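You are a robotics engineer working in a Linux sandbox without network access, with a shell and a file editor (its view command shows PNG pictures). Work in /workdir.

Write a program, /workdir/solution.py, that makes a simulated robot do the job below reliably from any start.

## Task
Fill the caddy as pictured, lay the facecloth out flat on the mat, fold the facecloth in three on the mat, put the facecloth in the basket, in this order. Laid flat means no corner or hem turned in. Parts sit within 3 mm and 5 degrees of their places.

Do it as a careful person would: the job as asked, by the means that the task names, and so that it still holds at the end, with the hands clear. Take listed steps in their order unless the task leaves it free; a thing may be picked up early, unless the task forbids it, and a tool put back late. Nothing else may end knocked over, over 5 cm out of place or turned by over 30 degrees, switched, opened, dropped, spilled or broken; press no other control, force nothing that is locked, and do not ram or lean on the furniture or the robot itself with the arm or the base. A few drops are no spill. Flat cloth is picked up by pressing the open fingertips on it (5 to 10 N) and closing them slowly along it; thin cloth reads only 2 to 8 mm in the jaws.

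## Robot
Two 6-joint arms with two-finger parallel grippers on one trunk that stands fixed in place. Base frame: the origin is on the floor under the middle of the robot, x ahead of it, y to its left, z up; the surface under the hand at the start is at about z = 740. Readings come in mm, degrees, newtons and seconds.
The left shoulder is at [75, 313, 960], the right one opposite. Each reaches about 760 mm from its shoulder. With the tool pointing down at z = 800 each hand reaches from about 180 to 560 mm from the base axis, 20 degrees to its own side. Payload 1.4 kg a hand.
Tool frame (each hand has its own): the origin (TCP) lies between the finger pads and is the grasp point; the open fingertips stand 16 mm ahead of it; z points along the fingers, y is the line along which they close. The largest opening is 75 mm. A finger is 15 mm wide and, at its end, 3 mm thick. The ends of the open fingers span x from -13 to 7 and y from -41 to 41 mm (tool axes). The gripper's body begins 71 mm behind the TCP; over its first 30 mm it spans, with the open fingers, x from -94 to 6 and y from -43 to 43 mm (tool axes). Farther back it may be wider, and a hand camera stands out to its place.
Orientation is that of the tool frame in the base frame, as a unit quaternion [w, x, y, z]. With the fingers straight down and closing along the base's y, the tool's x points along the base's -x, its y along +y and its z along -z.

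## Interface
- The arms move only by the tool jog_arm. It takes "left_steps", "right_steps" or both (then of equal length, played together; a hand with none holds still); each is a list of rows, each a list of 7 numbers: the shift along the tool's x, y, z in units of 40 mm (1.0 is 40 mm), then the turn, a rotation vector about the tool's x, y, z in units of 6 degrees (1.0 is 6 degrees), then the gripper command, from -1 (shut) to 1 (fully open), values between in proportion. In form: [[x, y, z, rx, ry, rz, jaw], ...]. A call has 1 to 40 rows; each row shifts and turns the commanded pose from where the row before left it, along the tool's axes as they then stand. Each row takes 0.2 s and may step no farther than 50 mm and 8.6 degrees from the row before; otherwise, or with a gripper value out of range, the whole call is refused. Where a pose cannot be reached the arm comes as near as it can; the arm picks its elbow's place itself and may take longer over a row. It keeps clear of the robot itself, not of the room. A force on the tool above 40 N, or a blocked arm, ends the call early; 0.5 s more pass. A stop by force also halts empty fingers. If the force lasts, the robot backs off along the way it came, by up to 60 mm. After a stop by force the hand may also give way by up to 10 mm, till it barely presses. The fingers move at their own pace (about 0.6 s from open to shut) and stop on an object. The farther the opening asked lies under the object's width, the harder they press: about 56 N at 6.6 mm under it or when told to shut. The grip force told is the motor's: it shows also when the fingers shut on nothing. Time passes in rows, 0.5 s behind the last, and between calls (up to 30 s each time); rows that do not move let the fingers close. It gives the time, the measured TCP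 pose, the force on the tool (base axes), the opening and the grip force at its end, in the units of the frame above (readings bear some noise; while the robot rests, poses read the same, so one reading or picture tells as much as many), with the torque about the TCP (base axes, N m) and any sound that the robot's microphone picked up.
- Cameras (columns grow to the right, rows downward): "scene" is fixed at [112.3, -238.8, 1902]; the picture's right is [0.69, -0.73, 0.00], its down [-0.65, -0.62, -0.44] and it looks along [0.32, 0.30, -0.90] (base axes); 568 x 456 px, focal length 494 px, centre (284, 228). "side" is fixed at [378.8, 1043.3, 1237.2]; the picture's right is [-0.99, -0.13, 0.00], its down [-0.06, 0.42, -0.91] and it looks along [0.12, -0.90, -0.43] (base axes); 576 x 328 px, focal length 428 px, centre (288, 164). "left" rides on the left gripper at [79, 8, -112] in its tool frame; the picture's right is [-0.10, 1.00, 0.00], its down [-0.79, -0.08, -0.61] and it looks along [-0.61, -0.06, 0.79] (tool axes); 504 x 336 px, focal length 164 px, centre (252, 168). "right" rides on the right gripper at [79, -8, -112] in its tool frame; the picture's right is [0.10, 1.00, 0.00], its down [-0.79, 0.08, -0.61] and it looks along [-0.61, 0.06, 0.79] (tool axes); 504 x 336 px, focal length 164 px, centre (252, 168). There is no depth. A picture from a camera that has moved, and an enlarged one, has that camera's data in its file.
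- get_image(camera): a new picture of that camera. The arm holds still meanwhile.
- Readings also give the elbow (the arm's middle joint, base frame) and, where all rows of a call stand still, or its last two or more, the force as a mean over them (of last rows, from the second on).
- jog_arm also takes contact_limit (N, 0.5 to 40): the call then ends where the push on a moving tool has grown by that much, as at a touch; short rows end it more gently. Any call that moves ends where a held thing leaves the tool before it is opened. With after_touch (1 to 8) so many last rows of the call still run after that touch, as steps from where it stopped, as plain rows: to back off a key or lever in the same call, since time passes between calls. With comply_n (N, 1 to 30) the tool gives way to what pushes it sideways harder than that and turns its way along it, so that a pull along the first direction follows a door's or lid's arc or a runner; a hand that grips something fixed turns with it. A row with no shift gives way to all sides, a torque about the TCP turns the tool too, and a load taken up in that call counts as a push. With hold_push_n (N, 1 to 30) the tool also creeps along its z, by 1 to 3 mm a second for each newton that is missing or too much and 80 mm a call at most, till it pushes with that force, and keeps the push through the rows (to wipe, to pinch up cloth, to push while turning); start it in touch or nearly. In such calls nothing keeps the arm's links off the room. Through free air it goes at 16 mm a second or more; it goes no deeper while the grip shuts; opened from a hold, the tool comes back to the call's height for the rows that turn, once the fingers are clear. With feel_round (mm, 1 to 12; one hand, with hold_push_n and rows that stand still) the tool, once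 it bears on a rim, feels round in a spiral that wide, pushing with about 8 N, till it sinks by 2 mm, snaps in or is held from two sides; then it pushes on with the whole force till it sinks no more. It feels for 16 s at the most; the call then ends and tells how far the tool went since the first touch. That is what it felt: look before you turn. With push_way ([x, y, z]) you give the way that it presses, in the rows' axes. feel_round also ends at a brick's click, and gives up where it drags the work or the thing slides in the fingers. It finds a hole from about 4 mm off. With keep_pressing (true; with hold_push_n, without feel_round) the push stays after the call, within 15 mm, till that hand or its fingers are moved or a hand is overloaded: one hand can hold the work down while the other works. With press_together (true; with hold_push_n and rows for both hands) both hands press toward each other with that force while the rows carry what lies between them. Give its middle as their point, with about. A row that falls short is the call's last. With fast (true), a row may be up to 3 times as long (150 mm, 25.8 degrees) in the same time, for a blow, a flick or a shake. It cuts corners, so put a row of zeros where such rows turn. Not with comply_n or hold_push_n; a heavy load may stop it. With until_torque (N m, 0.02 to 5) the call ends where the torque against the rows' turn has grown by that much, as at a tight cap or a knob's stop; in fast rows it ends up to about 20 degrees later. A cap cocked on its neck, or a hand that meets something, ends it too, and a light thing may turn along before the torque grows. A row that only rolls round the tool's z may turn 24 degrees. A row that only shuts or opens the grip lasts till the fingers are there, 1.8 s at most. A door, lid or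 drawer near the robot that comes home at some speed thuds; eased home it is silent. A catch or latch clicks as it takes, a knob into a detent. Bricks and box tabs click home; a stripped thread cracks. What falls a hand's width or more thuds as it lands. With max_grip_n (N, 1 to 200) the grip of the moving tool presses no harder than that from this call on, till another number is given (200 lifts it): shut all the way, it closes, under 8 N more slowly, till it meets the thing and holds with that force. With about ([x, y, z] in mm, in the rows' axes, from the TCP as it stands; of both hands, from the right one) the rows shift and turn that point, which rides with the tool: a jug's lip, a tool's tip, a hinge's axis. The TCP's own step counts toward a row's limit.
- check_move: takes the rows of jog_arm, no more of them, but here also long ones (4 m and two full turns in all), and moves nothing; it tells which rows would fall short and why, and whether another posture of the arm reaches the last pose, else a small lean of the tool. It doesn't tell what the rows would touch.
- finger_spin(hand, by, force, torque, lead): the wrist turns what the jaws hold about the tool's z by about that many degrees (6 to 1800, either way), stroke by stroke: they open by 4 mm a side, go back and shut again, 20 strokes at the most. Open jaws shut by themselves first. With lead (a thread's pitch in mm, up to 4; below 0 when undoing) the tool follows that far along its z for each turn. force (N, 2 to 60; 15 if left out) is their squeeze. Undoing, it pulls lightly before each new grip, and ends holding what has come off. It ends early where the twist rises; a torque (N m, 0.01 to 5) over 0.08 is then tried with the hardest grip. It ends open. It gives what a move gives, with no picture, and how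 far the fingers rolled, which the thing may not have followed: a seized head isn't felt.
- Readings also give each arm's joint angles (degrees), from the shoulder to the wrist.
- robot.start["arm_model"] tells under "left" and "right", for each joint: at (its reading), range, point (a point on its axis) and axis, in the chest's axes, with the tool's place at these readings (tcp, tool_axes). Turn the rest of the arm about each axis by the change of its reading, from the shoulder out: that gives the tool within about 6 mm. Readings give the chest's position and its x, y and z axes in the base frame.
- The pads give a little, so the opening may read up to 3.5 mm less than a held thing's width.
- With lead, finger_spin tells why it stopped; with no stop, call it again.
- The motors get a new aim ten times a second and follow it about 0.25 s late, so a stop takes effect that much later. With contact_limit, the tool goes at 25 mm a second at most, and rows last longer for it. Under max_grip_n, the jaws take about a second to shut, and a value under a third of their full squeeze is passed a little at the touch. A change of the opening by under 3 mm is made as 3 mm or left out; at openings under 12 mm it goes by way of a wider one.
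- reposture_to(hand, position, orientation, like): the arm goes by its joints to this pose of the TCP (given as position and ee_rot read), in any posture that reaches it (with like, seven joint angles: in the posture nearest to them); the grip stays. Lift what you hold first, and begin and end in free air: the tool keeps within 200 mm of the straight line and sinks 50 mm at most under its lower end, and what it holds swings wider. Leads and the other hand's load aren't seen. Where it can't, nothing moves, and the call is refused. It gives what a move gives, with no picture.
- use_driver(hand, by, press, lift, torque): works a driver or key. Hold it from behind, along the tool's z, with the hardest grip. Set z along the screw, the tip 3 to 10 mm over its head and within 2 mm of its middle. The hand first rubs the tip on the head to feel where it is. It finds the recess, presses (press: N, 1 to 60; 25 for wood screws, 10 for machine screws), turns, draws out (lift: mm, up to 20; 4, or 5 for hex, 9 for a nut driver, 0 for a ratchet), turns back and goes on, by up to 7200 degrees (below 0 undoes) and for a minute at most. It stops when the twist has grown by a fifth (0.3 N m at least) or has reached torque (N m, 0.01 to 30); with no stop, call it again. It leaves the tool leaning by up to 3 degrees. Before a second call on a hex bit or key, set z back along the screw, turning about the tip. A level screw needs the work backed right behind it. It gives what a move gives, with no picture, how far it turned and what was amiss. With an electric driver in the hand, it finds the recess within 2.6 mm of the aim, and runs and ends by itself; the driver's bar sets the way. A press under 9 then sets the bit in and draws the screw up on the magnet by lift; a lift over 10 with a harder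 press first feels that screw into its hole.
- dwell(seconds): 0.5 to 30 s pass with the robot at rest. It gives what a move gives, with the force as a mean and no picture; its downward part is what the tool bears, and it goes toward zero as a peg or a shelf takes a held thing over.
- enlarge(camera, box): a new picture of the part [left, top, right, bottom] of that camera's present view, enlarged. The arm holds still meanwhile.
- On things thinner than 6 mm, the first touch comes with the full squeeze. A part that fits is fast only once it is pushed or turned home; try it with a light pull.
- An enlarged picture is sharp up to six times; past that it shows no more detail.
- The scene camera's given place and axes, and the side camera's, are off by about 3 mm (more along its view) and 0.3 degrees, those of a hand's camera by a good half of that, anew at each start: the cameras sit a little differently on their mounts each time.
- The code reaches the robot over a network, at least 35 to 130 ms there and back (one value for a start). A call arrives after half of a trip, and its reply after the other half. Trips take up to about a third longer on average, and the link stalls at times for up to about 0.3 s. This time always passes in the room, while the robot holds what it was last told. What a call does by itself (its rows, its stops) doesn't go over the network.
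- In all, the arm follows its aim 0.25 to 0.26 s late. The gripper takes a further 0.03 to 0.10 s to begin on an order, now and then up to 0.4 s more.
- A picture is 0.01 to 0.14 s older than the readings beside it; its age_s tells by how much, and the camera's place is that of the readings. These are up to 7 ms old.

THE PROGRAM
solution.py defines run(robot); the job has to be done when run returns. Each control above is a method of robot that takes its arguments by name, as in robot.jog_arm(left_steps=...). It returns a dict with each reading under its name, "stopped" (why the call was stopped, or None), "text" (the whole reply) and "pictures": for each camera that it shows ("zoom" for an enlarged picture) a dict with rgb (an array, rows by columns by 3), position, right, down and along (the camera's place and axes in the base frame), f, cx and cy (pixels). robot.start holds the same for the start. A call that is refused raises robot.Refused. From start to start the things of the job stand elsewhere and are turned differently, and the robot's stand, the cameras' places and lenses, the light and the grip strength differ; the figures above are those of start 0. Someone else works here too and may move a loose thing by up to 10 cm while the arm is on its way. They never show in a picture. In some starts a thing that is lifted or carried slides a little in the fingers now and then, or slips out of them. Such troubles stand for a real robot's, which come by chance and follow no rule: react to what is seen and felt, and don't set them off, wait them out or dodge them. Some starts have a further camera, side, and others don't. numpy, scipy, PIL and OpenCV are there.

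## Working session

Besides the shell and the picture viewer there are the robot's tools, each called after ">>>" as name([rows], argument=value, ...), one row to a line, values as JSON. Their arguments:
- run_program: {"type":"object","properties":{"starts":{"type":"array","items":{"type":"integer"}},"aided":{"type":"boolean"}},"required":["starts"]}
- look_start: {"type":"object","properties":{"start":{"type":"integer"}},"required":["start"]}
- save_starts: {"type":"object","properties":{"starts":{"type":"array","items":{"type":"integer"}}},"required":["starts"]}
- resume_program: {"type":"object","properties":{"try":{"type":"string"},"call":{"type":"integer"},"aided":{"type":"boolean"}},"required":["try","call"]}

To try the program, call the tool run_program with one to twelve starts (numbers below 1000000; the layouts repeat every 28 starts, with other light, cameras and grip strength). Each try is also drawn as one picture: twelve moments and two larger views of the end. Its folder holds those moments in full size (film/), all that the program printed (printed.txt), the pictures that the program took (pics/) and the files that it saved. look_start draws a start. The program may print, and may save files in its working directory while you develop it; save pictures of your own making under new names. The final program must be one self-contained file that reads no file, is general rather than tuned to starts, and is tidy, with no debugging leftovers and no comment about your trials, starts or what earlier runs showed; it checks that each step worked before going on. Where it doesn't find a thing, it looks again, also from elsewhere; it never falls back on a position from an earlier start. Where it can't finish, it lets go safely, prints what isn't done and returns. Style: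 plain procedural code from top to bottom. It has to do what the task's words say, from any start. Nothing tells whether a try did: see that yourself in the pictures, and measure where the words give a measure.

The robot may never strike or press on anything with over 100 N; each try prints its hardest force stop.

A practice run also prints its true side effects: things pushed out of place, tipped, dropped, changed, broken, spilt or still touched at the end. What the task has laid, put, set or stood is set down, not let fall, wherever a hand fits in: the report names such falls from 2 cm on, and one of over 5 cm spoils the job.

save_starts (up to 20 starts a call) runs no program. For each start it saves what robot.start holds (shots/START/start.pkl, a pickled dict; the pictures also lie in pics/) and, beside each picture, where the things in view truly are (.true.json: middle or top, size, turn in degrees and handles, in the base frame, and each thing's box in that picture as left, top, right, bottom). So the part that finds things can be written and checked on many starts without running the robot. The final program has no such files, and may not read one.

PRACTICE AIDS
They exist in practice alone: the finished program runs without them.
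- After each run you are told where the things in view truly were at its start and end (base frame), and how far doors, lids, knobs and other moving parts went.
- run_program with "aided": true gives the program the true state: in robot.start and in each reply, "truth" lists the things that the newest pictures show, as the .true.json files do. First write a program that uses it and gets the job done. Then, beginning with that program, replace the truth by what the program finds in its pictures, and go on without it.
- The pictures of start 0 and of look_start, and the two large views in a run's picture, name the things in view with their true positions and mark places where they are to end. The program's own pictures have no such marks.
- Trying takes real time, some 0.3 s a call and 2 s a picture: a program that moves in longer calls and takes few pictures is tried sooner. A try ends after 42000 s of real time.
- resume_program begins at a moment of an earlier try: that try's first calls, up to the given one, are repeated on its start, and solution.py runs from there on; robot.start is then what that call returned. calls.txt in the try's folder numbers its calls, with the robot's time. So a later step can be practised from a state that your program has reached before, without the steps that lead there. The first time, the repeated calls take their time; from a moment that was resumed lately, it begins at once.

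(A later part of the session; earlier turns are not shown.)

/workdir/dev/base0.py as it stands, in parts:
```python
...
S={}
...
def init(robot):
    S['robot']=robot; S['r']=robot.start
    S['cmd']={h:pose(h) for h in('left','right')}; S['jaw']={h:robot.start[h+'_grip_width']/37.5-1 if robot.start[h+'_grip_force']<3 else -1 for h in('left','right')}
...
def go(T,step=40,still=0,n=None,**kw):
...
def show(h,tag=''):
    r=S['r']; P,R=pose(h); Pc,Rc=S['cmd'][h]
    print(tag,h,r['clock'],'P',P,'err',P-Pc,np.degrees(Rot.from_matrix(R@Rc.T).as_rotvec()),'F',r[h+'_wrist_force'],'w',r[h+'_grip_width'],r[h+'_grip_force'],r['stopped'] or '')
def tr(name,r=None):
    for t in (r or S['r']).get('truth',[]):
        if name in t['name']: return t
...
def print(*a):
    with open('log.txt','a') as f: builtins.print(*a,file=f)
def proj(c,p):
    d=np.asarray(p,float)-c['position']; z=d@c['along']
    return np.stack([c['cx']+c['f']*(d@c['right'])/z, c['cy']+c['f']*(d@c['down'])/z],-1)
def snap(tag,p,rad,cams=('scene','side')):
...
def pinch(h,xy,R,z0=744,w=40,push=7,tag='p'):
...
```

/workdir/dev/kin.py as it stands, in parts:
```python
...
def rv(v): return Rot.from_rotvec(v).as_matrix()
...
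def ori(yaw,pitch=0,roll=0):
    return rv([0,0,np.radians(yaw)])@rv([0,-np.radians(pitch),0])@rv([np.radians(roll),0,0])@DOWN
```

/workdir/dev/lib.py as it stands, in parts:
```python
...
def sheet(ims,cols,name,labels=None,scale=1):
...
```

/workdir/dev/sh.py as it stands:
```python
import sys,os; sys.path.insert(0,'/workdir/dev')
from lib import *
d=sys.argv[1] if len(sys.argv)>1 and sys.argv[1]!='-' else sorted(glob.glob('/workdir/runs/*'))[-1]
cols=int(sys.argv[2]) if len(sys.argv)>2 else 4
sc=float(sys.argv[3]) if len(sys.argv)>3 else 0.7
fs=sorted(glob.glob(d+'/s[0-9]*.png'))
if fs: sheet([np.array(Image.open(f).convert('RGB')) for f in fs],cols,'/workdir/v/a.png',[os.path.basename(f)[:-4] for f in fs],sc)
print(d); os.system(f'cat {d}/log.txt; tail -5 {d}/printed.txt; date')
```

```bash
cd /workdir; python3 dev/sh.py
```

```text
above right 2.5 P [ 383.1 -189.1  801.9] err [1.7 1.3 4.2] [-0.4 -0.6 -0.3] F [0.3, 0.2, 2.2] w 41.0 0.1 
near right 3.3 P [ 382.4 -189.7  772.3] err [1.  0.7 4.6] [-0.5 -0.4 -0.2] F [0.0, 1.3, 1.5] w 41.0 0.1 
pressed right 5.5 P [ 383.5 -189.3  760.1] err [ 2.1  1.1 -7.6] [-0.4 -0.6 -0.2] F [-1.4, -0.2, 7.5] w 41.0 0.1 
chest axes: [[1.0, 0.0, 0.0001], [0.0, 1.0, 0.0], [-0.0001, 0.0, 1.0]]
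shut right 8.8 P [ 387.  -192.6  760.2] err [ 5.6 -2.2 -7.5] [-1.  -1.4 -0.1] F [-1.4, 0.4, 9.5] w 4.2 56.4 
chest axes: [[1.0, 0.0, 0.0002], [0.0, 1.0, -0.0001], [-0.0002, 0.0001, 1.0]]
pinch [[407.0, -306.0, 743.0], [366.0, -394.0, 743.0], [280.0, -411.0, 746.0], [408.0, -188.0, 743.0]] 0.36 796.0
 right 10.9 P [ 378.3 -191.   820.8] err [-9.7 -3.  -9.2] [-1.3  0.7  0.3] F [-1.0, -0.8, -2.0] w 4.1 55.6 
up [[407.0, -306.0, 743.0], [366.0, -394.0, 743.0], [281.0, -413.0, 747.0], [397.0, -187.0, 802.0]] 0.34 815.0
 right 13.4 P [411.1 -99.1 989.2] err [ -8.9   0.9 -10.8] [-0.5  1.2  0.6] F [0.7, -0.2, -2.1] w 4.0 56.4 
up [[442.0, -142.0, 743.0], [380.0, -235.0, 743.0], [259.0, -107.0, 768.0], [435.0, -93.0, 975.0]] 0.23 987.0
 right 17.0 P [ 411.5   -0.2 1146.1] err [-8.5 -0.2 -3.9] [ 0.1  0.8 -0.6] F [-1.2, -2.4, -3.1] w 4.0 55.9 
up [[382.0, 46.0, 900.0], [460.0, -16.0, 748.0], [376.0, 57.0, 886.0], [436.0, 9.0, 1137.0]] 0.16 1148.0
up [[378.0, 54.0, 904.0], [479.0, -29.0, 751.0], [364.0, 64.0, 889.0], [436.0, 9.0, 1137.0]] 0.17 1148.0
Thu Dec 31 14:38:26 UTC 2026
/workdir/runs/005_start0
```

View /workdir/v/a.png

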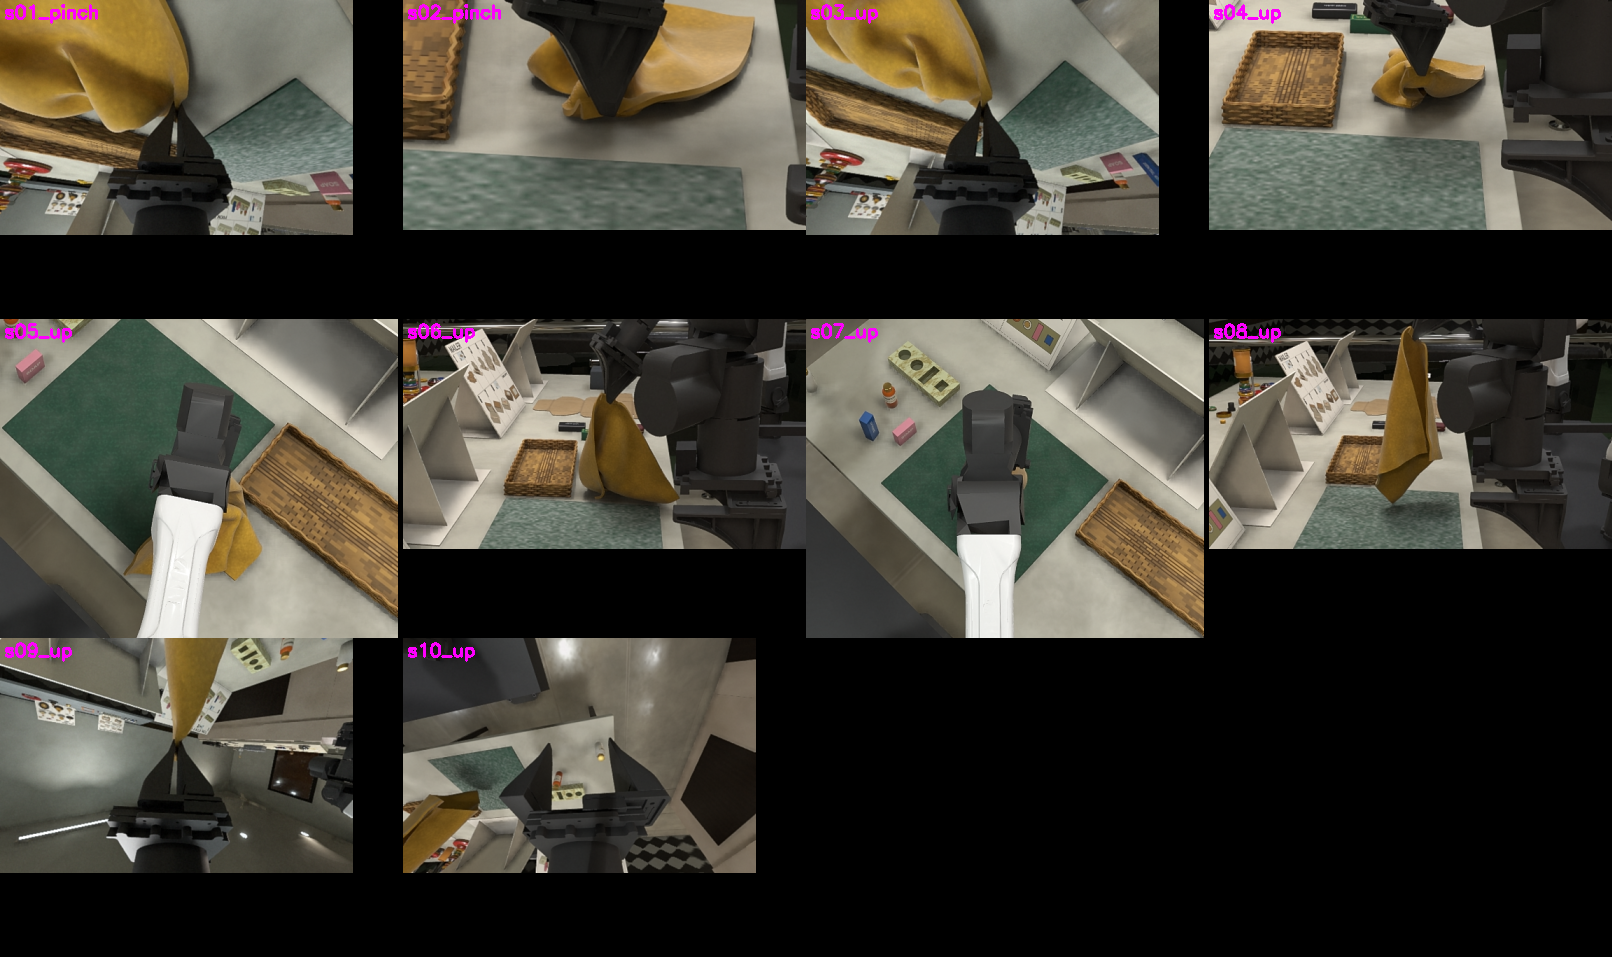

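```bash
cd /workdir; cat >> dev/base0.py <<'E'
SG={'left':1,'right':-1}
def radial(h,p): return np.degrees(np.arctan2(p[1]-300*SG[h],p[0]-60))
def rad(h,p): return np.hypot(p[1]-300*SG[h],p[0]-60)
def park(hs=('left','right')):
    # swing about the shoulder
    go({h:(np.r_[S['cmd'][h][0][:2],max(900,S['cmd'][h][0][2])],S['cmd'][h][1],None) for h in hs})
    go({h:([340,300*SG[h],960],ori(0,15),None) for h in hs})
    go({h:([270,500*SG[h],960],ori(45*SG[h],10),None) for h in hs})
    go({h:([100,560*SG[h],960],ori(80*SG[h],5),None) for h in hs})
def unpark(hs=('left','right')):
    go({h:([270,500*SG[h],960],ori(45*SG[h],10),None) for h in hs})
    go({h:([340,300*SG[h],960],ori(0,15),None) for h in hs})
E
cat > solution.py <<'E'
import sys; sys.path.insert(0,'/workdir/dev')
from base0 import *
def run(robot):
    t0=time.time()
    init(robot); h='right'
    t=tr('facecloth'); m=np.array(tr('mat')['top'])
    park()
    snap('start',t['centre'],220,('scene',))
    unpark(('right',))
    A=np.array(t['own_corners'][3]); c=np.array(t['centre']); d=(c-A)[:2]; d/=np.linalg.norm(d)
    p=A[:2]+d*20
    R=ori(np.degrees(np.arctan2(d[1],d[0]))+90,15)
    go({h:([*p,860],R,0)})
    pinch(h,p,R,741)
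    go({h:([*p,800],R,-1)},step=15); show(h)
    go({h:([m[0]+40,m[1]+130,800],ori(20,30),-1)},step=20); show(h)
    go({h:([m[0]+40,m[1]+140,765],ori(20,30),-1)},step=20); show(h)
    go({h:([m[0]+40,m[1]+140,765],ori(20,30),0)},still=3); show(h)
    park(('right',))
    snap('drag',m+[0,-50,0],280,('scene',))
    print('wall',time.time()-t0)
E
cat > dev/shn.py <<'E'
import sys,os; sys.path.insert(0,'/workdir/dev')
from lib import *
n=int(sys.argv[1]); cols=int(sys.argv[2]); sc=float(sys.argv[3]); pat=sys.argv[4] if len(sys.argv)>4 else 's[0-9]*'
ds=sorted(glob.glob('/workdir/runs/*'),key=lambda d:int(os.path.basename(d).split('_')[0]))[-n:]
fs=[f for d in ds for f in sorted(glob.glob(d+'/'+pat+'.png'))]
sheet([np.array(Image.open(f).convert('RGB')) for f in fs],cols,'/workdir/v/a.png',[f.split('/')[-2].split('start')[1]+' '+os.path.basename(f)[:-4] for f in fs],sc)
E
```

```text
(no output)
```

>>> run_program(starts=[0,3,4,5,11,14], aided=true)

```text
start 0: the program ran to its end; ended at 38 s after 21 calls; force stops 0; side effects: none; picture: runs/006_start0/film.png
truly, at the start (base frame, mm): orange shampoo bottle middle [450.0, 361.0, 778.0], turned -56.0 degrees; white lotion bottle middle [350.0, 526.0, 778.0], turned -179.0 degrees; pink soap pack middle [414.0, 277.0, 764.0], turned -91.0 degrees; blue dental kit middle [365.0, 333.0, 782.0], turned -75.0 degrees; facecloth middle [386.0, -306.0, 758.0], its own corners [[407.0, -306.0, 743.0], [367.0, -394.0, 743.0], [280.0, -412.0, 746.0], [397.0, -166.0, 743.0]], 37% lying open; mat top [470.0, 60.0, 744.0], turned -90.0 degrees; basket top [580.0, -305.0, 744.0], turned -87.0 degrees; basket middle [580.0, -305.0, 756.0], turned -87.0 degrees; onyx caddy middle [550.0, 360.0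, 754.0], turned -90.0 degrees
truly, at the end (base frame, mm): orange shampoo bottle middle [450.0, 361.0, 778.0], turned -56.0 degrees; white lotion bottle middle [350.0, 526.0, 778.0], turned -179.0 degrees; pink soap pack middle [414.0, 277.0, 764.0], turned -91.0 degrees; blue dental kit middle [365.0, 333.0, 782.0], turned -75.0 degrees; facecloth middle [447.0, -78.0, 757.0], its own corners [[446.0, -122.0, 744.0], [417.0, -191.0, 743.0], [296.0, -84.0, 749.0], [417.0, 16.0, 748.0]], 41% lying open; mat top [470.0, 60.0, 744.0], turned -90.0 degrees; basket top [580.0, -305.0, 744.0], turned -87.0 degrees; spectacle case middle [395.0, -685.0, 753.0], turned -4.0 degrees; mailer left front ear middle [333.0, -879.0, 741.0], turned to -0.0 degrees (shut 90.0, open 0.0)
truly, parts that move: mailer left inner wall turns from 90 (shut) to 0 (open) degrees: 0 at the start, 0 to 0 on the way, 0 at the end; mailer left outer wall turns from 90 (shut) to 0 (open) degrees: -0 at the start, -0 to -0 on the way, -0 at the end; mailer left front ear turns from 90 (shut) to 0 (open) degrees: -0 at the start, -0 to -0 on the way, -0 at the end

start 3: the program ran to its end; ended at 40 s after 21 calls; force stops 0; side effects: none; picture: runs/006_start3/film.png
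truly, at the start (base frame, mm): orange shampoo bottle middle [459.0, 168.0, 778.0], turned 37.0 degrees; white lotion bottle middle [309.0, 258.0, 778.0], turned -84.0 degrees; pink soap pack middle [524.0, 387.0, 764.0], turned -178.0 degrees; blue dental kit middle [416.0, 295.0, 782.0], turned -52.0 degrees; facecloth middle [385.0, -406.0, 762.0], its own corners [[390.0, -401.0, 743.0], [404.0, -504.0, 744.0], [407.0, -536.0, 743.0], [311.0, -289.0, 743.0]], 29% lying open; mat top [470.0, -40.0, 744.0], turned -90.0 degrees; basket top [571.0, -462.0, 744.0], turned -94.0 degrees; onyx caddy middle [550.0, 260.0, 754.0], turned -90.0 degrees
truly, at the end (base frame, mm): orange shampoo bottle middle [459.0, 168.0, 778.0], turned 37.0 degrees; white lotion bottle middle [309.0, 258.0, 778.0], turned -84.0 degrees; pink soap pack middle [524.0, 387.0, 764.0], turned -178.0 degrees; blue dental kit middle [416.0, 295.0, 782.0], turned -52.0 degrees; facecloth middle [463.0, -61.0, 758.0], its own corners [[411.0, -127.0, 747.0], [411.0, -192.0, 747.0], [338.0, -90.0, 748.0], [518.0, 124.0, 747.0]], 44% lying open; mat top [470.0, -40.0, 744.0], turned -90.0 degrees; basket top [571.0, -462.0, 744.0], turned -94.0 degrees; spectacle case middle [395.0, -785.0, 753.0], turned -4.0 degrees; perfume middle [475.0, -700.0, 753.0], turned 2.0 degrees

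start 4: the program ran to its end; ended at 39 s after 21 calls; force stops 0; side effects: none; picture: runs/006_start4/film.png
truly, at the start (base frame, mm): orange shampoo bottle middle [414.0, 233.0, 778.0], turned -97.0 degrees; white lotion bottle middle [334.0, 325.0, 778.0], turned 19.0 degrees; pink soap pack middle [267.0, 381.0, 764.0], turned -25.0 degrees; blue dental kit middle [404.0, 354.0, 782.0], turned -105.0 degrees; facecloth middle [358.0, -360.0, 766.0], its own corners [[361.0, -352.0, 742.0], [385.0, -454.0, 747.0], [410.0, -402.0, 797.0], [290.0, -248.0, 743.0]], 23% lying open; mat top [420.0, 10.0, 744.0], turned -90.0 degrees; basket top [538.0, -372.0, 744.0], turned -81.0 degrees; onyx caddy middle [500.0, 310.0, 754.0], turned -90.0 degrees
truly, at the end (base frame, mm): orange shampoo bottle middle [414.0, 233.0, 778.0], turned -97.0 degrees; white lotion bottle middle [334.0, 325.0, 778.0], turned 19.0 degrees; pink soap pack middle [267.0, 381.0, 764.0], turned -25.0 degrees; blue dental kit middle [404.0, 354.0, 782.0], turned -105.0 degrees; facecloth middle [426.0, 2.0, 758.0], its own corners [[385.0, -61.0, 747.0], [393.0, -132.0, 747.0], [299.0, -50.0, 748.0], [452.0, 190.0, 744.0]], 45% lying open; mat top [420.0, 10.0, 744.0], turned -90.0 degrees; basket top [538.0, -372.0, 744.0], turned -81.0 degrees; spectacle case middle [345.0, -735.0, 753.0], turned -4.0 degrees; perfume middle [425.0, -650.0, 753.0], turned 2.0 degrees; mailer left inner wall middle [372.0, -851.0, 741.0], turned to 0.0 degrees (shut 90.0, open 0.0); mailer left front ear middle [283.0, -929.0, 741.0], turned to -0.0 degrees (shut 90.0, open 0.0)
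truly, parts that move: mailer left inner wall turns from 90 (shut) to 0 (open) degrees: 0 at the start, 0 to 0 on the way, 0 at the end; mailer left front ear turns from 90 (shut) to 0 (open) degrees: -0 at the start, -0 to -0 on the way, -0 at the end

start 5: the program ran to its end; ended at 40 s after 21 calls; force stops 0; side effects: none; picture: runs/006_start5/film.png
truly, at the start (base frame, mm): orange shampoo bottle middle [470.0, 282.0, 778.0], turned -132.0 degrees; white lotion bottle middle [427.0, 224.0, 778.0], turned -93.0 degrees; pink soap pack middle [518.0, 357.0, 764.0], turned 146.0 degrees; blue dental kit middle [535.0, 215.0, 782.0], turned -71.0 degrees; facecloth middle [453.0, -413.0, 762.0], its own corners [[464.0, -417.0, 743.0], [445.0, -509.0, 751.0], [392.0, -446.0, 788.0], [420.0, -292.0, 743.0]], 25% lying open; mat top [570.0, -40.0, 744.0], turned -90.0 degrees; basket top [665.0, -469.0, 744.0], turned -87.0 degrees
truly, at the end (base frame, mm): orange shampoo bottle middle [470.0, 282.0, 778.0], turned -132.0 degrees; white lotion bottle middle [427.0, 224.0, 778.0], turned -93.0 degrees; pink soap pack middle [518.0, 357.0, 764.0], turned 146.0 degrees; blue dental kit middle [535.0, 215.0, 782.0], turned -71.0 degrees; facecloth middle [518.0, -147.0, 759.0], its own corners [[494.0, -193.0, 747.0], [527.0, -282.0, 743.0], [406.0, -171.0, 749.0], [447.0, -39.0, 749.0]], 37% lying open; mat top [570.0, -40.0, 744.0], turned -90.0 degrees; basket top [665.0, -469.0, 744.0], turned -87.0 degrees

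start 11: the program ran to its end; ended at 41 s after 21 calls; force stops 0; side effects: none; picture: runs/006_start11/film.png
truly, at the start (base frame, mm): orange shampoo bottle middle [533.0, 408.0, 778.0], turned 8.0 degrees; white lotion bottle middle [392.0, 451.0, 778.0], turned 127.0 degrees; pink soap pack middle [506.0, 479.0, 764.0], turned 87.0 degrees; blue dental kit middle [358.0, 265.0, 782.0], turned -89.0 degrees; facecloth middle [399.0, -287.0, 760.0], its own corners [[425.0, -275.0, 743.0], [418.0, -372.0, 744.0], [336.0, -417.0, 769.0], [385.0, -153.0, 743.0]], 32% lying open; mat top [520.0, 60.0, 744.0], turned -90.0 degrees; basket top [595.0, -327.0, 744.0], turned -90.0 degrees; onyx caddy middle [600.0, 360.0, 754.0], turned -90.0 degrees
truly, at the end (base frame, mm): orange shampoo bottle middle [533.0, 408.0, 778.0], turned 8.0 degrees; white lotion bottle middle [392.0, 451.0, 778.0], turned 127.0 degrees; pink soap pack middle [506.0, 479.0, 764.0], turned 87.0 degrees; blue dental kit middle [358.0, 265.0, 782.0], turned -89.0 degrees; facecloth middle [357.0, -207.0, 734.0], its own corners [[429.0, -116.0, 747.0], [483.0, -267.0, 745.0], [305.0, -325.0, 641.0], [289.0, -134.0, 645.0]], 48% lying open; mat top [520.0, 60.0, 744.0], turned -90.0 degrees; basket top [595.0, -327.0, 744.0], turned -90.0 degrees

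start 14: the program ran to its end; ended at 39 s after 21 calls; force stops 0; side effects: none; picture: runs/006_start14/film.png
truly, at the start (base frame, mm): orange shampoo bottle middle [356.0, 324.0, 778.0], turned -154.0 degrees; white lotion bottle middle [462.0, 382.0, 778.0], turned -120.0 degrees; pink soap pack middle [320.0, 178.0, 764.0], turned -6.0 degrees; blue dental kit middle [454.0, 224.0, 782.0], turned -89.0 degrees; facecloth middle [369.0, -428.0, 762.0], its own corners [[387.0, -430.0, 743.0], [365.0, -522.0, 744.0], [399.0, -446.0, 801.0], [360.0, -295.0, 743.0]], 27% lying open; mat top [470.0, -40.0, 744.0], turned -90.0 degrees; basket top [564.0, -407.0, 744.0], turned -95.0 degrees; onyx caddy middle [550.0, 260.0, 754.0], turned -90.0 degrees
truly, at the end (base frame, mm): orange shampoo bottle middle [356.0, 324.0, 778.0], turned -154.0 degrees; white lotion bottle middle [462.0, 382.0, 778.0], turned -120.0 degrees; pink soap pack middle [320.0, 178.0, 764.0], turned -6.0 degrees; blue dental kit middle [454.0, 224.0, 782.0], turned -89.0 degrees; facecloth middle [450.0, -73.0, 755.0], its own corners [[420.0, -142.0, 747.0], [436.0, -218.0, 747.0], [293.0, -73.0, 748.0], [506.0, 115.0, 747.0]], 54% lying open; mat top [470.0, -40.0, 744.0], turned -90.0 degrees; basket top [564.0, -407.0, 744.0], turned -95.0 degrees; spectacle case middle [395.0, -785.0, 753.0], turned -4.0 degrees
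```

```bash
cd /workdir; python3 dev/shn.py 6 4 0.7; grep -h -E "wall|shut" $(ls -d runs/* | tail -6 | sed 's/$/\/log.txt/')
```

```text
shut right 22.6 P [ 393.2 -187.1  760. ] err [ 4.8 -1.7 -5.7] [-0.8 -1.  -0.2] F [-1.9, -1.2, 10.0] w 5.6 12.7 
wall 355.6998188495636
shut right 24.3 P [ 389.5 -172.6  755.2] err [  9.4   1.  -10.5] [ 0.  -1.9 -0.1] F [-2.0, -1.8, 10.6] w 3.1 11.3 
wall 391.0527889728546
shut right 22.5 P [ 369.5 -317.   760.3] err [15.2 -1.6 -5.4] [-0.7 -3.2 -0.3] F [-1.4, -0.1, 10.8] w 5.2 14.0 
wall 358.24396228790283
shut right 23.5 P [ 321.2 -309.1  757.9] err [ 5.5  0.6 -7.8] [-0.3 -0.8  0.1] F [-1.1, 1.2, 10.6] w 5.8 10.4 
wall 354.0908246040344
shut right 18.1 P [ 307.6 -273.6  756.3] err [13.2 -4.9 -9.4] [-1.7 -2.8 -0.3] F [-0.3, -1.6, 10.1] w 4.2 53.6 
wall 353.8577284812927
shut right 24.2 P [ 428.8 -318.6  759.9] err [10.3 -5.5 -5.8] [-1.3 -2.2 -0.5] F [-3.0, 0.0, 9.4] w 3.8 19.7 
wall 413.55118012428284
```

View /workdir/v/a.png

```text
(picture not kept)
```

```bash
cd /workdir; cat runs/006_start11/log.txt; cat runs/006_start0/log.txt | tail -8; ls -l --time-style=full-iso runs/004_start0 runs/005_start0 | cut -c30-
```

```text
start [[425.0, -275.0, 743.0], [418.0, -372.0, 744.0], [336.0, -417.0, 769.0], [385.0, -153.0, 743.0]] 0.32 802.0
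above right 12.8 P [ 383.  -172.2  800.4] err [2.9 1.4 4.7] [ 0.7 -0.5  0.1] F [1.9, 0.5, 1.0] w 41.0 0.1 
near right 13.6 P [ 381.6 -172.3  769.5] err [1.5 1.3 3.8] [ 0.6 -0.3  0.1] F [0.4, -0.4, 1.5] w 41.0 0.0 
pressed right 15.8 P [ 384.4 -171.3  755.8] err [ 4.3  2.3 -9.9] [ 0.7 -0.8  0.1] F [-1.4, -0.5, 8.5] w 41.0 0.0 
chest axes: [[1.0, 0.0, 0.0001], [0.0, 1.0, 0.0], [-0.0001, 0.0, 1.0]]
shut right 24.3 P [ 389.5 -172.6  755.2] err [  9.4   1.  -10.5] [ 0.  -1.9 -0.1] F [-2.0, -1.8, 10.6] w 3.1 11.3 
chest axes: [[1.0, 0.0, 0.0002], [0.0, 1.0, 0.0], [-0.0002, 0.0, 1.0]]
 right 25.7 P [ 374.7 -177.8  791.1] err [-12.4  -4.9  -8.9] [-0.8  0.6 -0.1] F [0.5, -0.6, -2.0] w 3.1 9.9 
 right 29.5 P [500.6  84.7 793.1] err [ -59.4 -105.3   -6.9] [-1.8  5.2 -4. ] F [-1.0, -1.1, -0.6] w 3.1 9.7 
 right 30.7 P [508.7 103.  785.9] err [-51.3 -97.   20.9] [ 1.1  2.4 -3.7] F [-1.2, -0.7, 3.7] w 3.1 9.7 
 right 32.3 P [499.4  94.5 754.4] err [ -60.6 -105.5  -10.6] [-1.5  4.8 -3.7] F [1.5, 1.2, -1.0] w 37.1 0.1 
drag [[429.0, -116.0, 747.0], [483.0, -267.0, 745.0], [305.0, -325.0, 641.0], [289.0, -134.0, 645.0]] 0.48 789.0
wall 391.0527889728546
shut right 22.6 P [ 393.2 -187.1  760. ] err [ 4.8 -1.7 -5.7] [-0.8 -1.  -0.2] F [-1.9, -1.2, 10.0] w 5.6 12.7 
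chest axes: [[1.0, 0.0, 0.0002], [0.0, 1.0, 0.0], [-0.0002, 0.0, 1.0]]
 right 23.9 P [ 389.  -187.8  791.1] err [-6.4 -1.9 -8.9] [-0.9  0.4 -0. ] F [-1.0, -0.8, -0.7] w 5.3 10.3 
 right 27.9 P [488.1 120.5 809.6] err [-21.9 -69.5   9.6] [ 1.6  1.7 -5.6] F [-3.1, -4.1, 1.5] w 5.2 9.7 
 right 28.9 P [481.  119.5 778.3] err [-29.  -80.5  13.3] [-0.4  3.1 -5.3] F [-3.3, -4.0, 3.1] w 5.3 10.1 
 right 30.4 P [481.4 121.1 771.8] err [-28.6 -78.9   6.8] [-0.3  3.  -5.2] F [-0.1, -1.9, 3.5] w 37.4 1.0 
drag [[446.0, -122.0, 744.0], [417.0, -191.0, 743.0], [296.0, -84.0, 749.0], [417.0, 16.0, 748.0]] 0.41 790.0
wall 355.6998188495636


672 1970-01-01 00:00:00.000000000 +0000 calls.txt
096 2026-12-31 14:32:22.572384380 +0000 film
301 1970-01-01 00:00:00.000000000 +0000 film.png
096 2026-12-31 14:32:05.955876567 +0000 pics
723 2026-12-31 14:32:05.964383680 +0000 printed.txt
007 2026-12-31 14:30:52.261977217 +0000 solution.py



316 1970-01-01 00:00:00.000000000 +0000 calls.txt
096 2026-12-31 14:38:22.948399580 +0000 film
194 1970-01-01 00:00:00.000000000 +0000 film.png
450 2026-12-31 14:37:11.376396562 +0000 log.txt
096 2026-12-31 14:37:11.261738539 +0000 pics
  0 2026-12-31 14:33:37.844387555 +0000 printed.txt
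063 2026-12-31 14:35:12.396391543 +0000 s01_pinch.png
907 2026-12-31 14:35:16.056391698 +0000 s02_pinch.png
290 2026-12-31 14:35:44.588392901 +0000 s03_up.png
718 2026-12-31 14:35:47.744393034 +0000 s04_up.png
188 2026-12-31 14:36:15.308394197 +0000 s05_up.png
713 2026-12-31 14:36:18.376394326 +0000 s06_up.png
631 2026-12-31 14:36:59.160396046 +0000 s07_up.png
449 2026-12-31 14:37:03.028396210 +0000 s08_up.png
668 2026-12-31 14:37:08.348396434 +0000 s09_up.png
289 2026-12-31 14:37:11.376396562 +0000 s10_up.png
581 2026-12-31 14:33:37.314008852 +0000 solution.py
```

View /workdir/runs/006_start11/film.png

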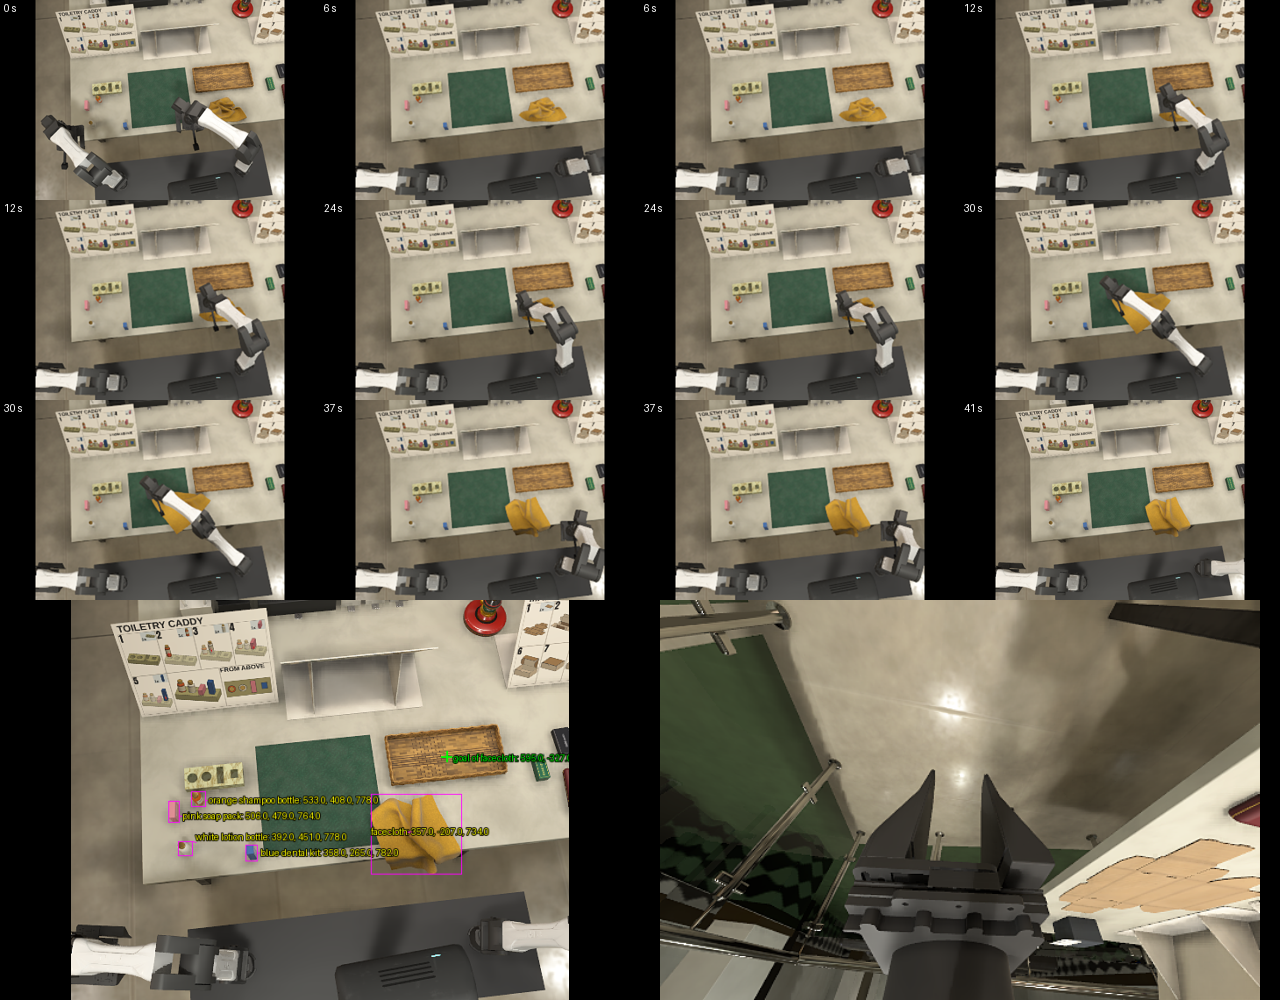

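```bash
cd /workdir
mkdir -p src; cat > src/p1_motion.py <<'E'
"""Fill the toiletry caddy, lay the facecloth flat, fold it in three and put it in the basket."""
import cv2
import numpy as np
from scipy import ndimage
from scipy.optimize import least_squares
from scipy.spatial.transform import Rotation

HANDS = ("left", "right")
SIDE = {"left": 1, "right": -1}
JOINTS = [0, 1, 3, 4, 5, 6]                 # the third reading belongs to no real joint
TABLE = 740.0
UP = np.array([0.0, 0.0, 1.0])
TIP = np.array([-3.0, 0.0, 16.0])           # middle of the fingertips, tool frame

S = {}                                      # the robot, its last reply and what has been learnt


# ---------------------------------------------------------------- geometry

def vec(*values):
    return np.array(values, float)


def norm(v):
    return float(np.linalg.norm(v))


def unit(v):
    return np.asarray(v, float) / max(norm(v), 1e-9)


def at(xy, z):
    return vec(xy[0], xy[1], z)


def rot(v):
    return Rotation.from_rotvec(v).as_matrix()


def rotvec(R):
    return Rotation.from_matrix(R).as_rotvec()


def turn(degrees):
    return rot(UP * np.radians(degrees))


def heading(v):
    return float(np.degrees(np.arctan2(v[1], v[0])))


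def direction(degrees):
    return vec(np.cos(np.radians(degrees)), np.sin(np.radians(degrees)))


def wrap(degrees, period=360.0):
    return (degrees + period / 2) % period - period / 2


def attitude(yaw, pitch=0.0, roll=0.0):
    """Fingers down, then leaning by pitch toward the heading yaw; they close across that heading."""
    return turn(yaw) @ rot([0, -np.radians(pitch), 0]) @ rot([np.radians(roll), 0, 0]) @ np.diag([-1.0, 1.0, -1.0])


def from_shoulder(hand, p):
    return vec(p[0], p[1]) - S["arm"][hand]["points"][0][:2]


# ---------------------------------------------------------------- arm model

def load_arm(start, hand):
    model = start["arm_model"][hand]
    chest = np.array(start["chest position"])
    return {"at": np.array(model["at"])[JOINTS], "range": np.array(model["range"])[JOINTS],
            "points": np.array(model["point"])[JOINTS] + chest,
            "axes": np.array([unit(model["axis"][j]) for j in JOINTS]),
            "tcp": np.array(model["tcp"]) + chest,
            "tool": Rotation.from_matrix(np.array(model["tool_axes"]).T).as_matrix()}


def forward(hand, q):
    """Tool position and orientation at the joint angles q, and each joint's axis and a point on it."""
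    arm = S["arm"][hand]
    turns = rot(arm["axes"] * np.radians(q - arm["at"])[:, None])
    R, t, axes, points = np.eye(3), np.zeros(3), [], []
    for axis, point, Q in zip(arm["axes"], arm["points"], turns):
        axes.append(R @ axis)
        points.append(R @ point + t)
        t, R = t + R @ (point - Q @ point), R @ Q
    return R @ arm["tcp"] + t, R @ arm["tool"], np.array(axes), np.array(points)


def inverse(hand, P, R, q=None):
    """Joint angles for a tool pose and the room (degrees) to the nearest joint limit; below 0 if out of reach."""
    low, high = S["arm"][hand]["range"].T
    if q is None:
        q = vec(-SIDE[hand] * heading(from_shoulder(hand, P)), 35, 75, 50, 90, 0)
    for _ in range(30):
        p, r, axes, points = forward(hand, q)
        error = np.r_[P - p, 200 * rotvec(R @ r.T)]
        if norm(error) < 0.05:
            return q, float(min((q - low).min(), (high - q).min()))
        J = np.r_[np.cross(axes, p - points).T, 200 * axes.T]
        step = np.degrees(np.linalg.solve(J.T @ J + 20 * np.eye(6), J.T @ error))
        q = np.clip(q + step * min(1, 25 / np.abs(step).max()), low, high)
    return q, -1.0 - norm(error)
E
cat > dev/exp_cal.py <<'E'
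import sys; sys.path[:0]=['/workdir/dev','/workdir/src']
from base0 import *
import p1_motion as M, pickle, os
def zoom(robot,cam,c,pts,pad=4):
    u=proj(c,pts); H,W=c['rgb'].shape[:2]
    b=[int(max(0,u[:,0].min()-pad)),int(max(0,u[:,1].min()-pad)),int(min(W,u[:,0].max()+pad)),int(min(H,u[:,1].max()+pad))]
    return robot.enlarge(camera=cam,box=b)['pictures']['zoom']
def box(c,sx,sy,z0=740,z1=740): return np.array([[c[0]+a*sx,c[1]+b*sy,z] for a in(-1,1) for b in(-1,1) for z in (z0,z1)])
def run(robot):
    t0=time.time(); init(robot)
    M.S['arm']={h:M.load_arm(robot.start,h) for h in M.HANDS}
    seed=int(os.getcwd().split('start')[-1]); rng=np.random.default_rng(seed)
    m=np.array(tr('mat')['top']); cl=tr('facecloth')['centre']
    D={'start':{k:v for k,v in robot.start.items() if k!='pictures'},'hand':[]}
    park()
    r=robot.get_image(camera='scene'); c=r['pictures']['scene']; D['scene']=c; D['truth']=r['truth']
    D['z_items']=zoom(robot,'scene',c,box(m+[-30,340,0],220,220,740,830))
    D['z_caddy']=zoom(robot,'scene',c,box(m+[80,300,0],45,95,740,770))
    D['z_mat']=zoom(robot,'scene',c,box(m,200,200))
    D['z_cloth']=zoom(robot,'scene',c,box(cl,150,180,740,800))
    D['z_basket']=zoom(robot,'scene',c,box(m+[105,-390,0],120,230))
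    for h in M.HANDS:
        unpark((h,)); n=0
        while n<16:
            if h=='left' and n%2: P=m+[rng.uniform(-170,100),rng.uniform(150,380),rng.uniform(130,200)]; low=False
            elif h=='right' and n%4==3: P=m+[rng.uniform(-120,100),rng.uniform(-380,-150),rng.uniform(120,200)]; low=False
            else: P=m+[rng.uniform(-150,130),rng.uniform(-130,130),rng.uniform(50,220)]; low=P[2]<880
            if low and h=='left' and P[1]>m[1]+80: continue
            R=ori(radial(h,P)+rng.uniform(-60,60),rng.uniform(0,38))
            if h=='left' and n%2: R=ori(rng.uniform(-80,30),rng.uniform(0,35))
            P0,R0=S['cmd'][h]; up=np.r_[P[:2],max(P[2],880)]; up0=np.r_[P0[:2],max(P0[2],880)]
            ok=all(M.inverse(h,p,q)[1]>4 for p,q in((P,R),(up,R),((up+up0)/2,R0@rv(Rot.from_matrix(R0.T@R).as_rotvec()/2))))
            if not ok: continue
            q0=np.array(S['r'][h+'_joint angles'])
            if P0[2]<880: go({h:(up0,R0,None)})
            go({h:(up,R,1)})
            if low: q0=np.array(S['r'][h+'_joint angles']); go({h:(P,R,1)})
            r=robot.get_image(camera=h); n+=1
            D['hand'].append({'h':h,'pic':r['pictures'][h],'r':{k:v for k,v in S['r'].items() if k not in('pictures','truth','text')},'r2':{k:v for k,v in r.items() if k not in('pictures','truth','text')},'q0':q0,'cmd':S['cmd'][h]})
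            show(h)
        park((h,))
        if h=='left':
            go({h:([270,500,960],ori(45,10),None)}); go({h:([340,300,960],ori(0,15),None)})
            cad=m+[80,300,0]
            P=cad+[-90,0,135]; go({h:(P,ori(0,20),1)})
            r=robot.get_image(camera=h); D['cad_full']=r['pictures'][h]
            D['cad_zoom']=zoom(robot,h,r['pictures'][h],box(cad,45,100,740,770),10)
            park((h,))
    pickle.dump(D,open('cal.pkl','wb'))
    print('wall',time.time()-t0)
E
cat > solution.py <<'E'
import sys; sys.path.insert(0,'/workdir/dev')
from exp_cal import run
E
```

```text
(no output)
```

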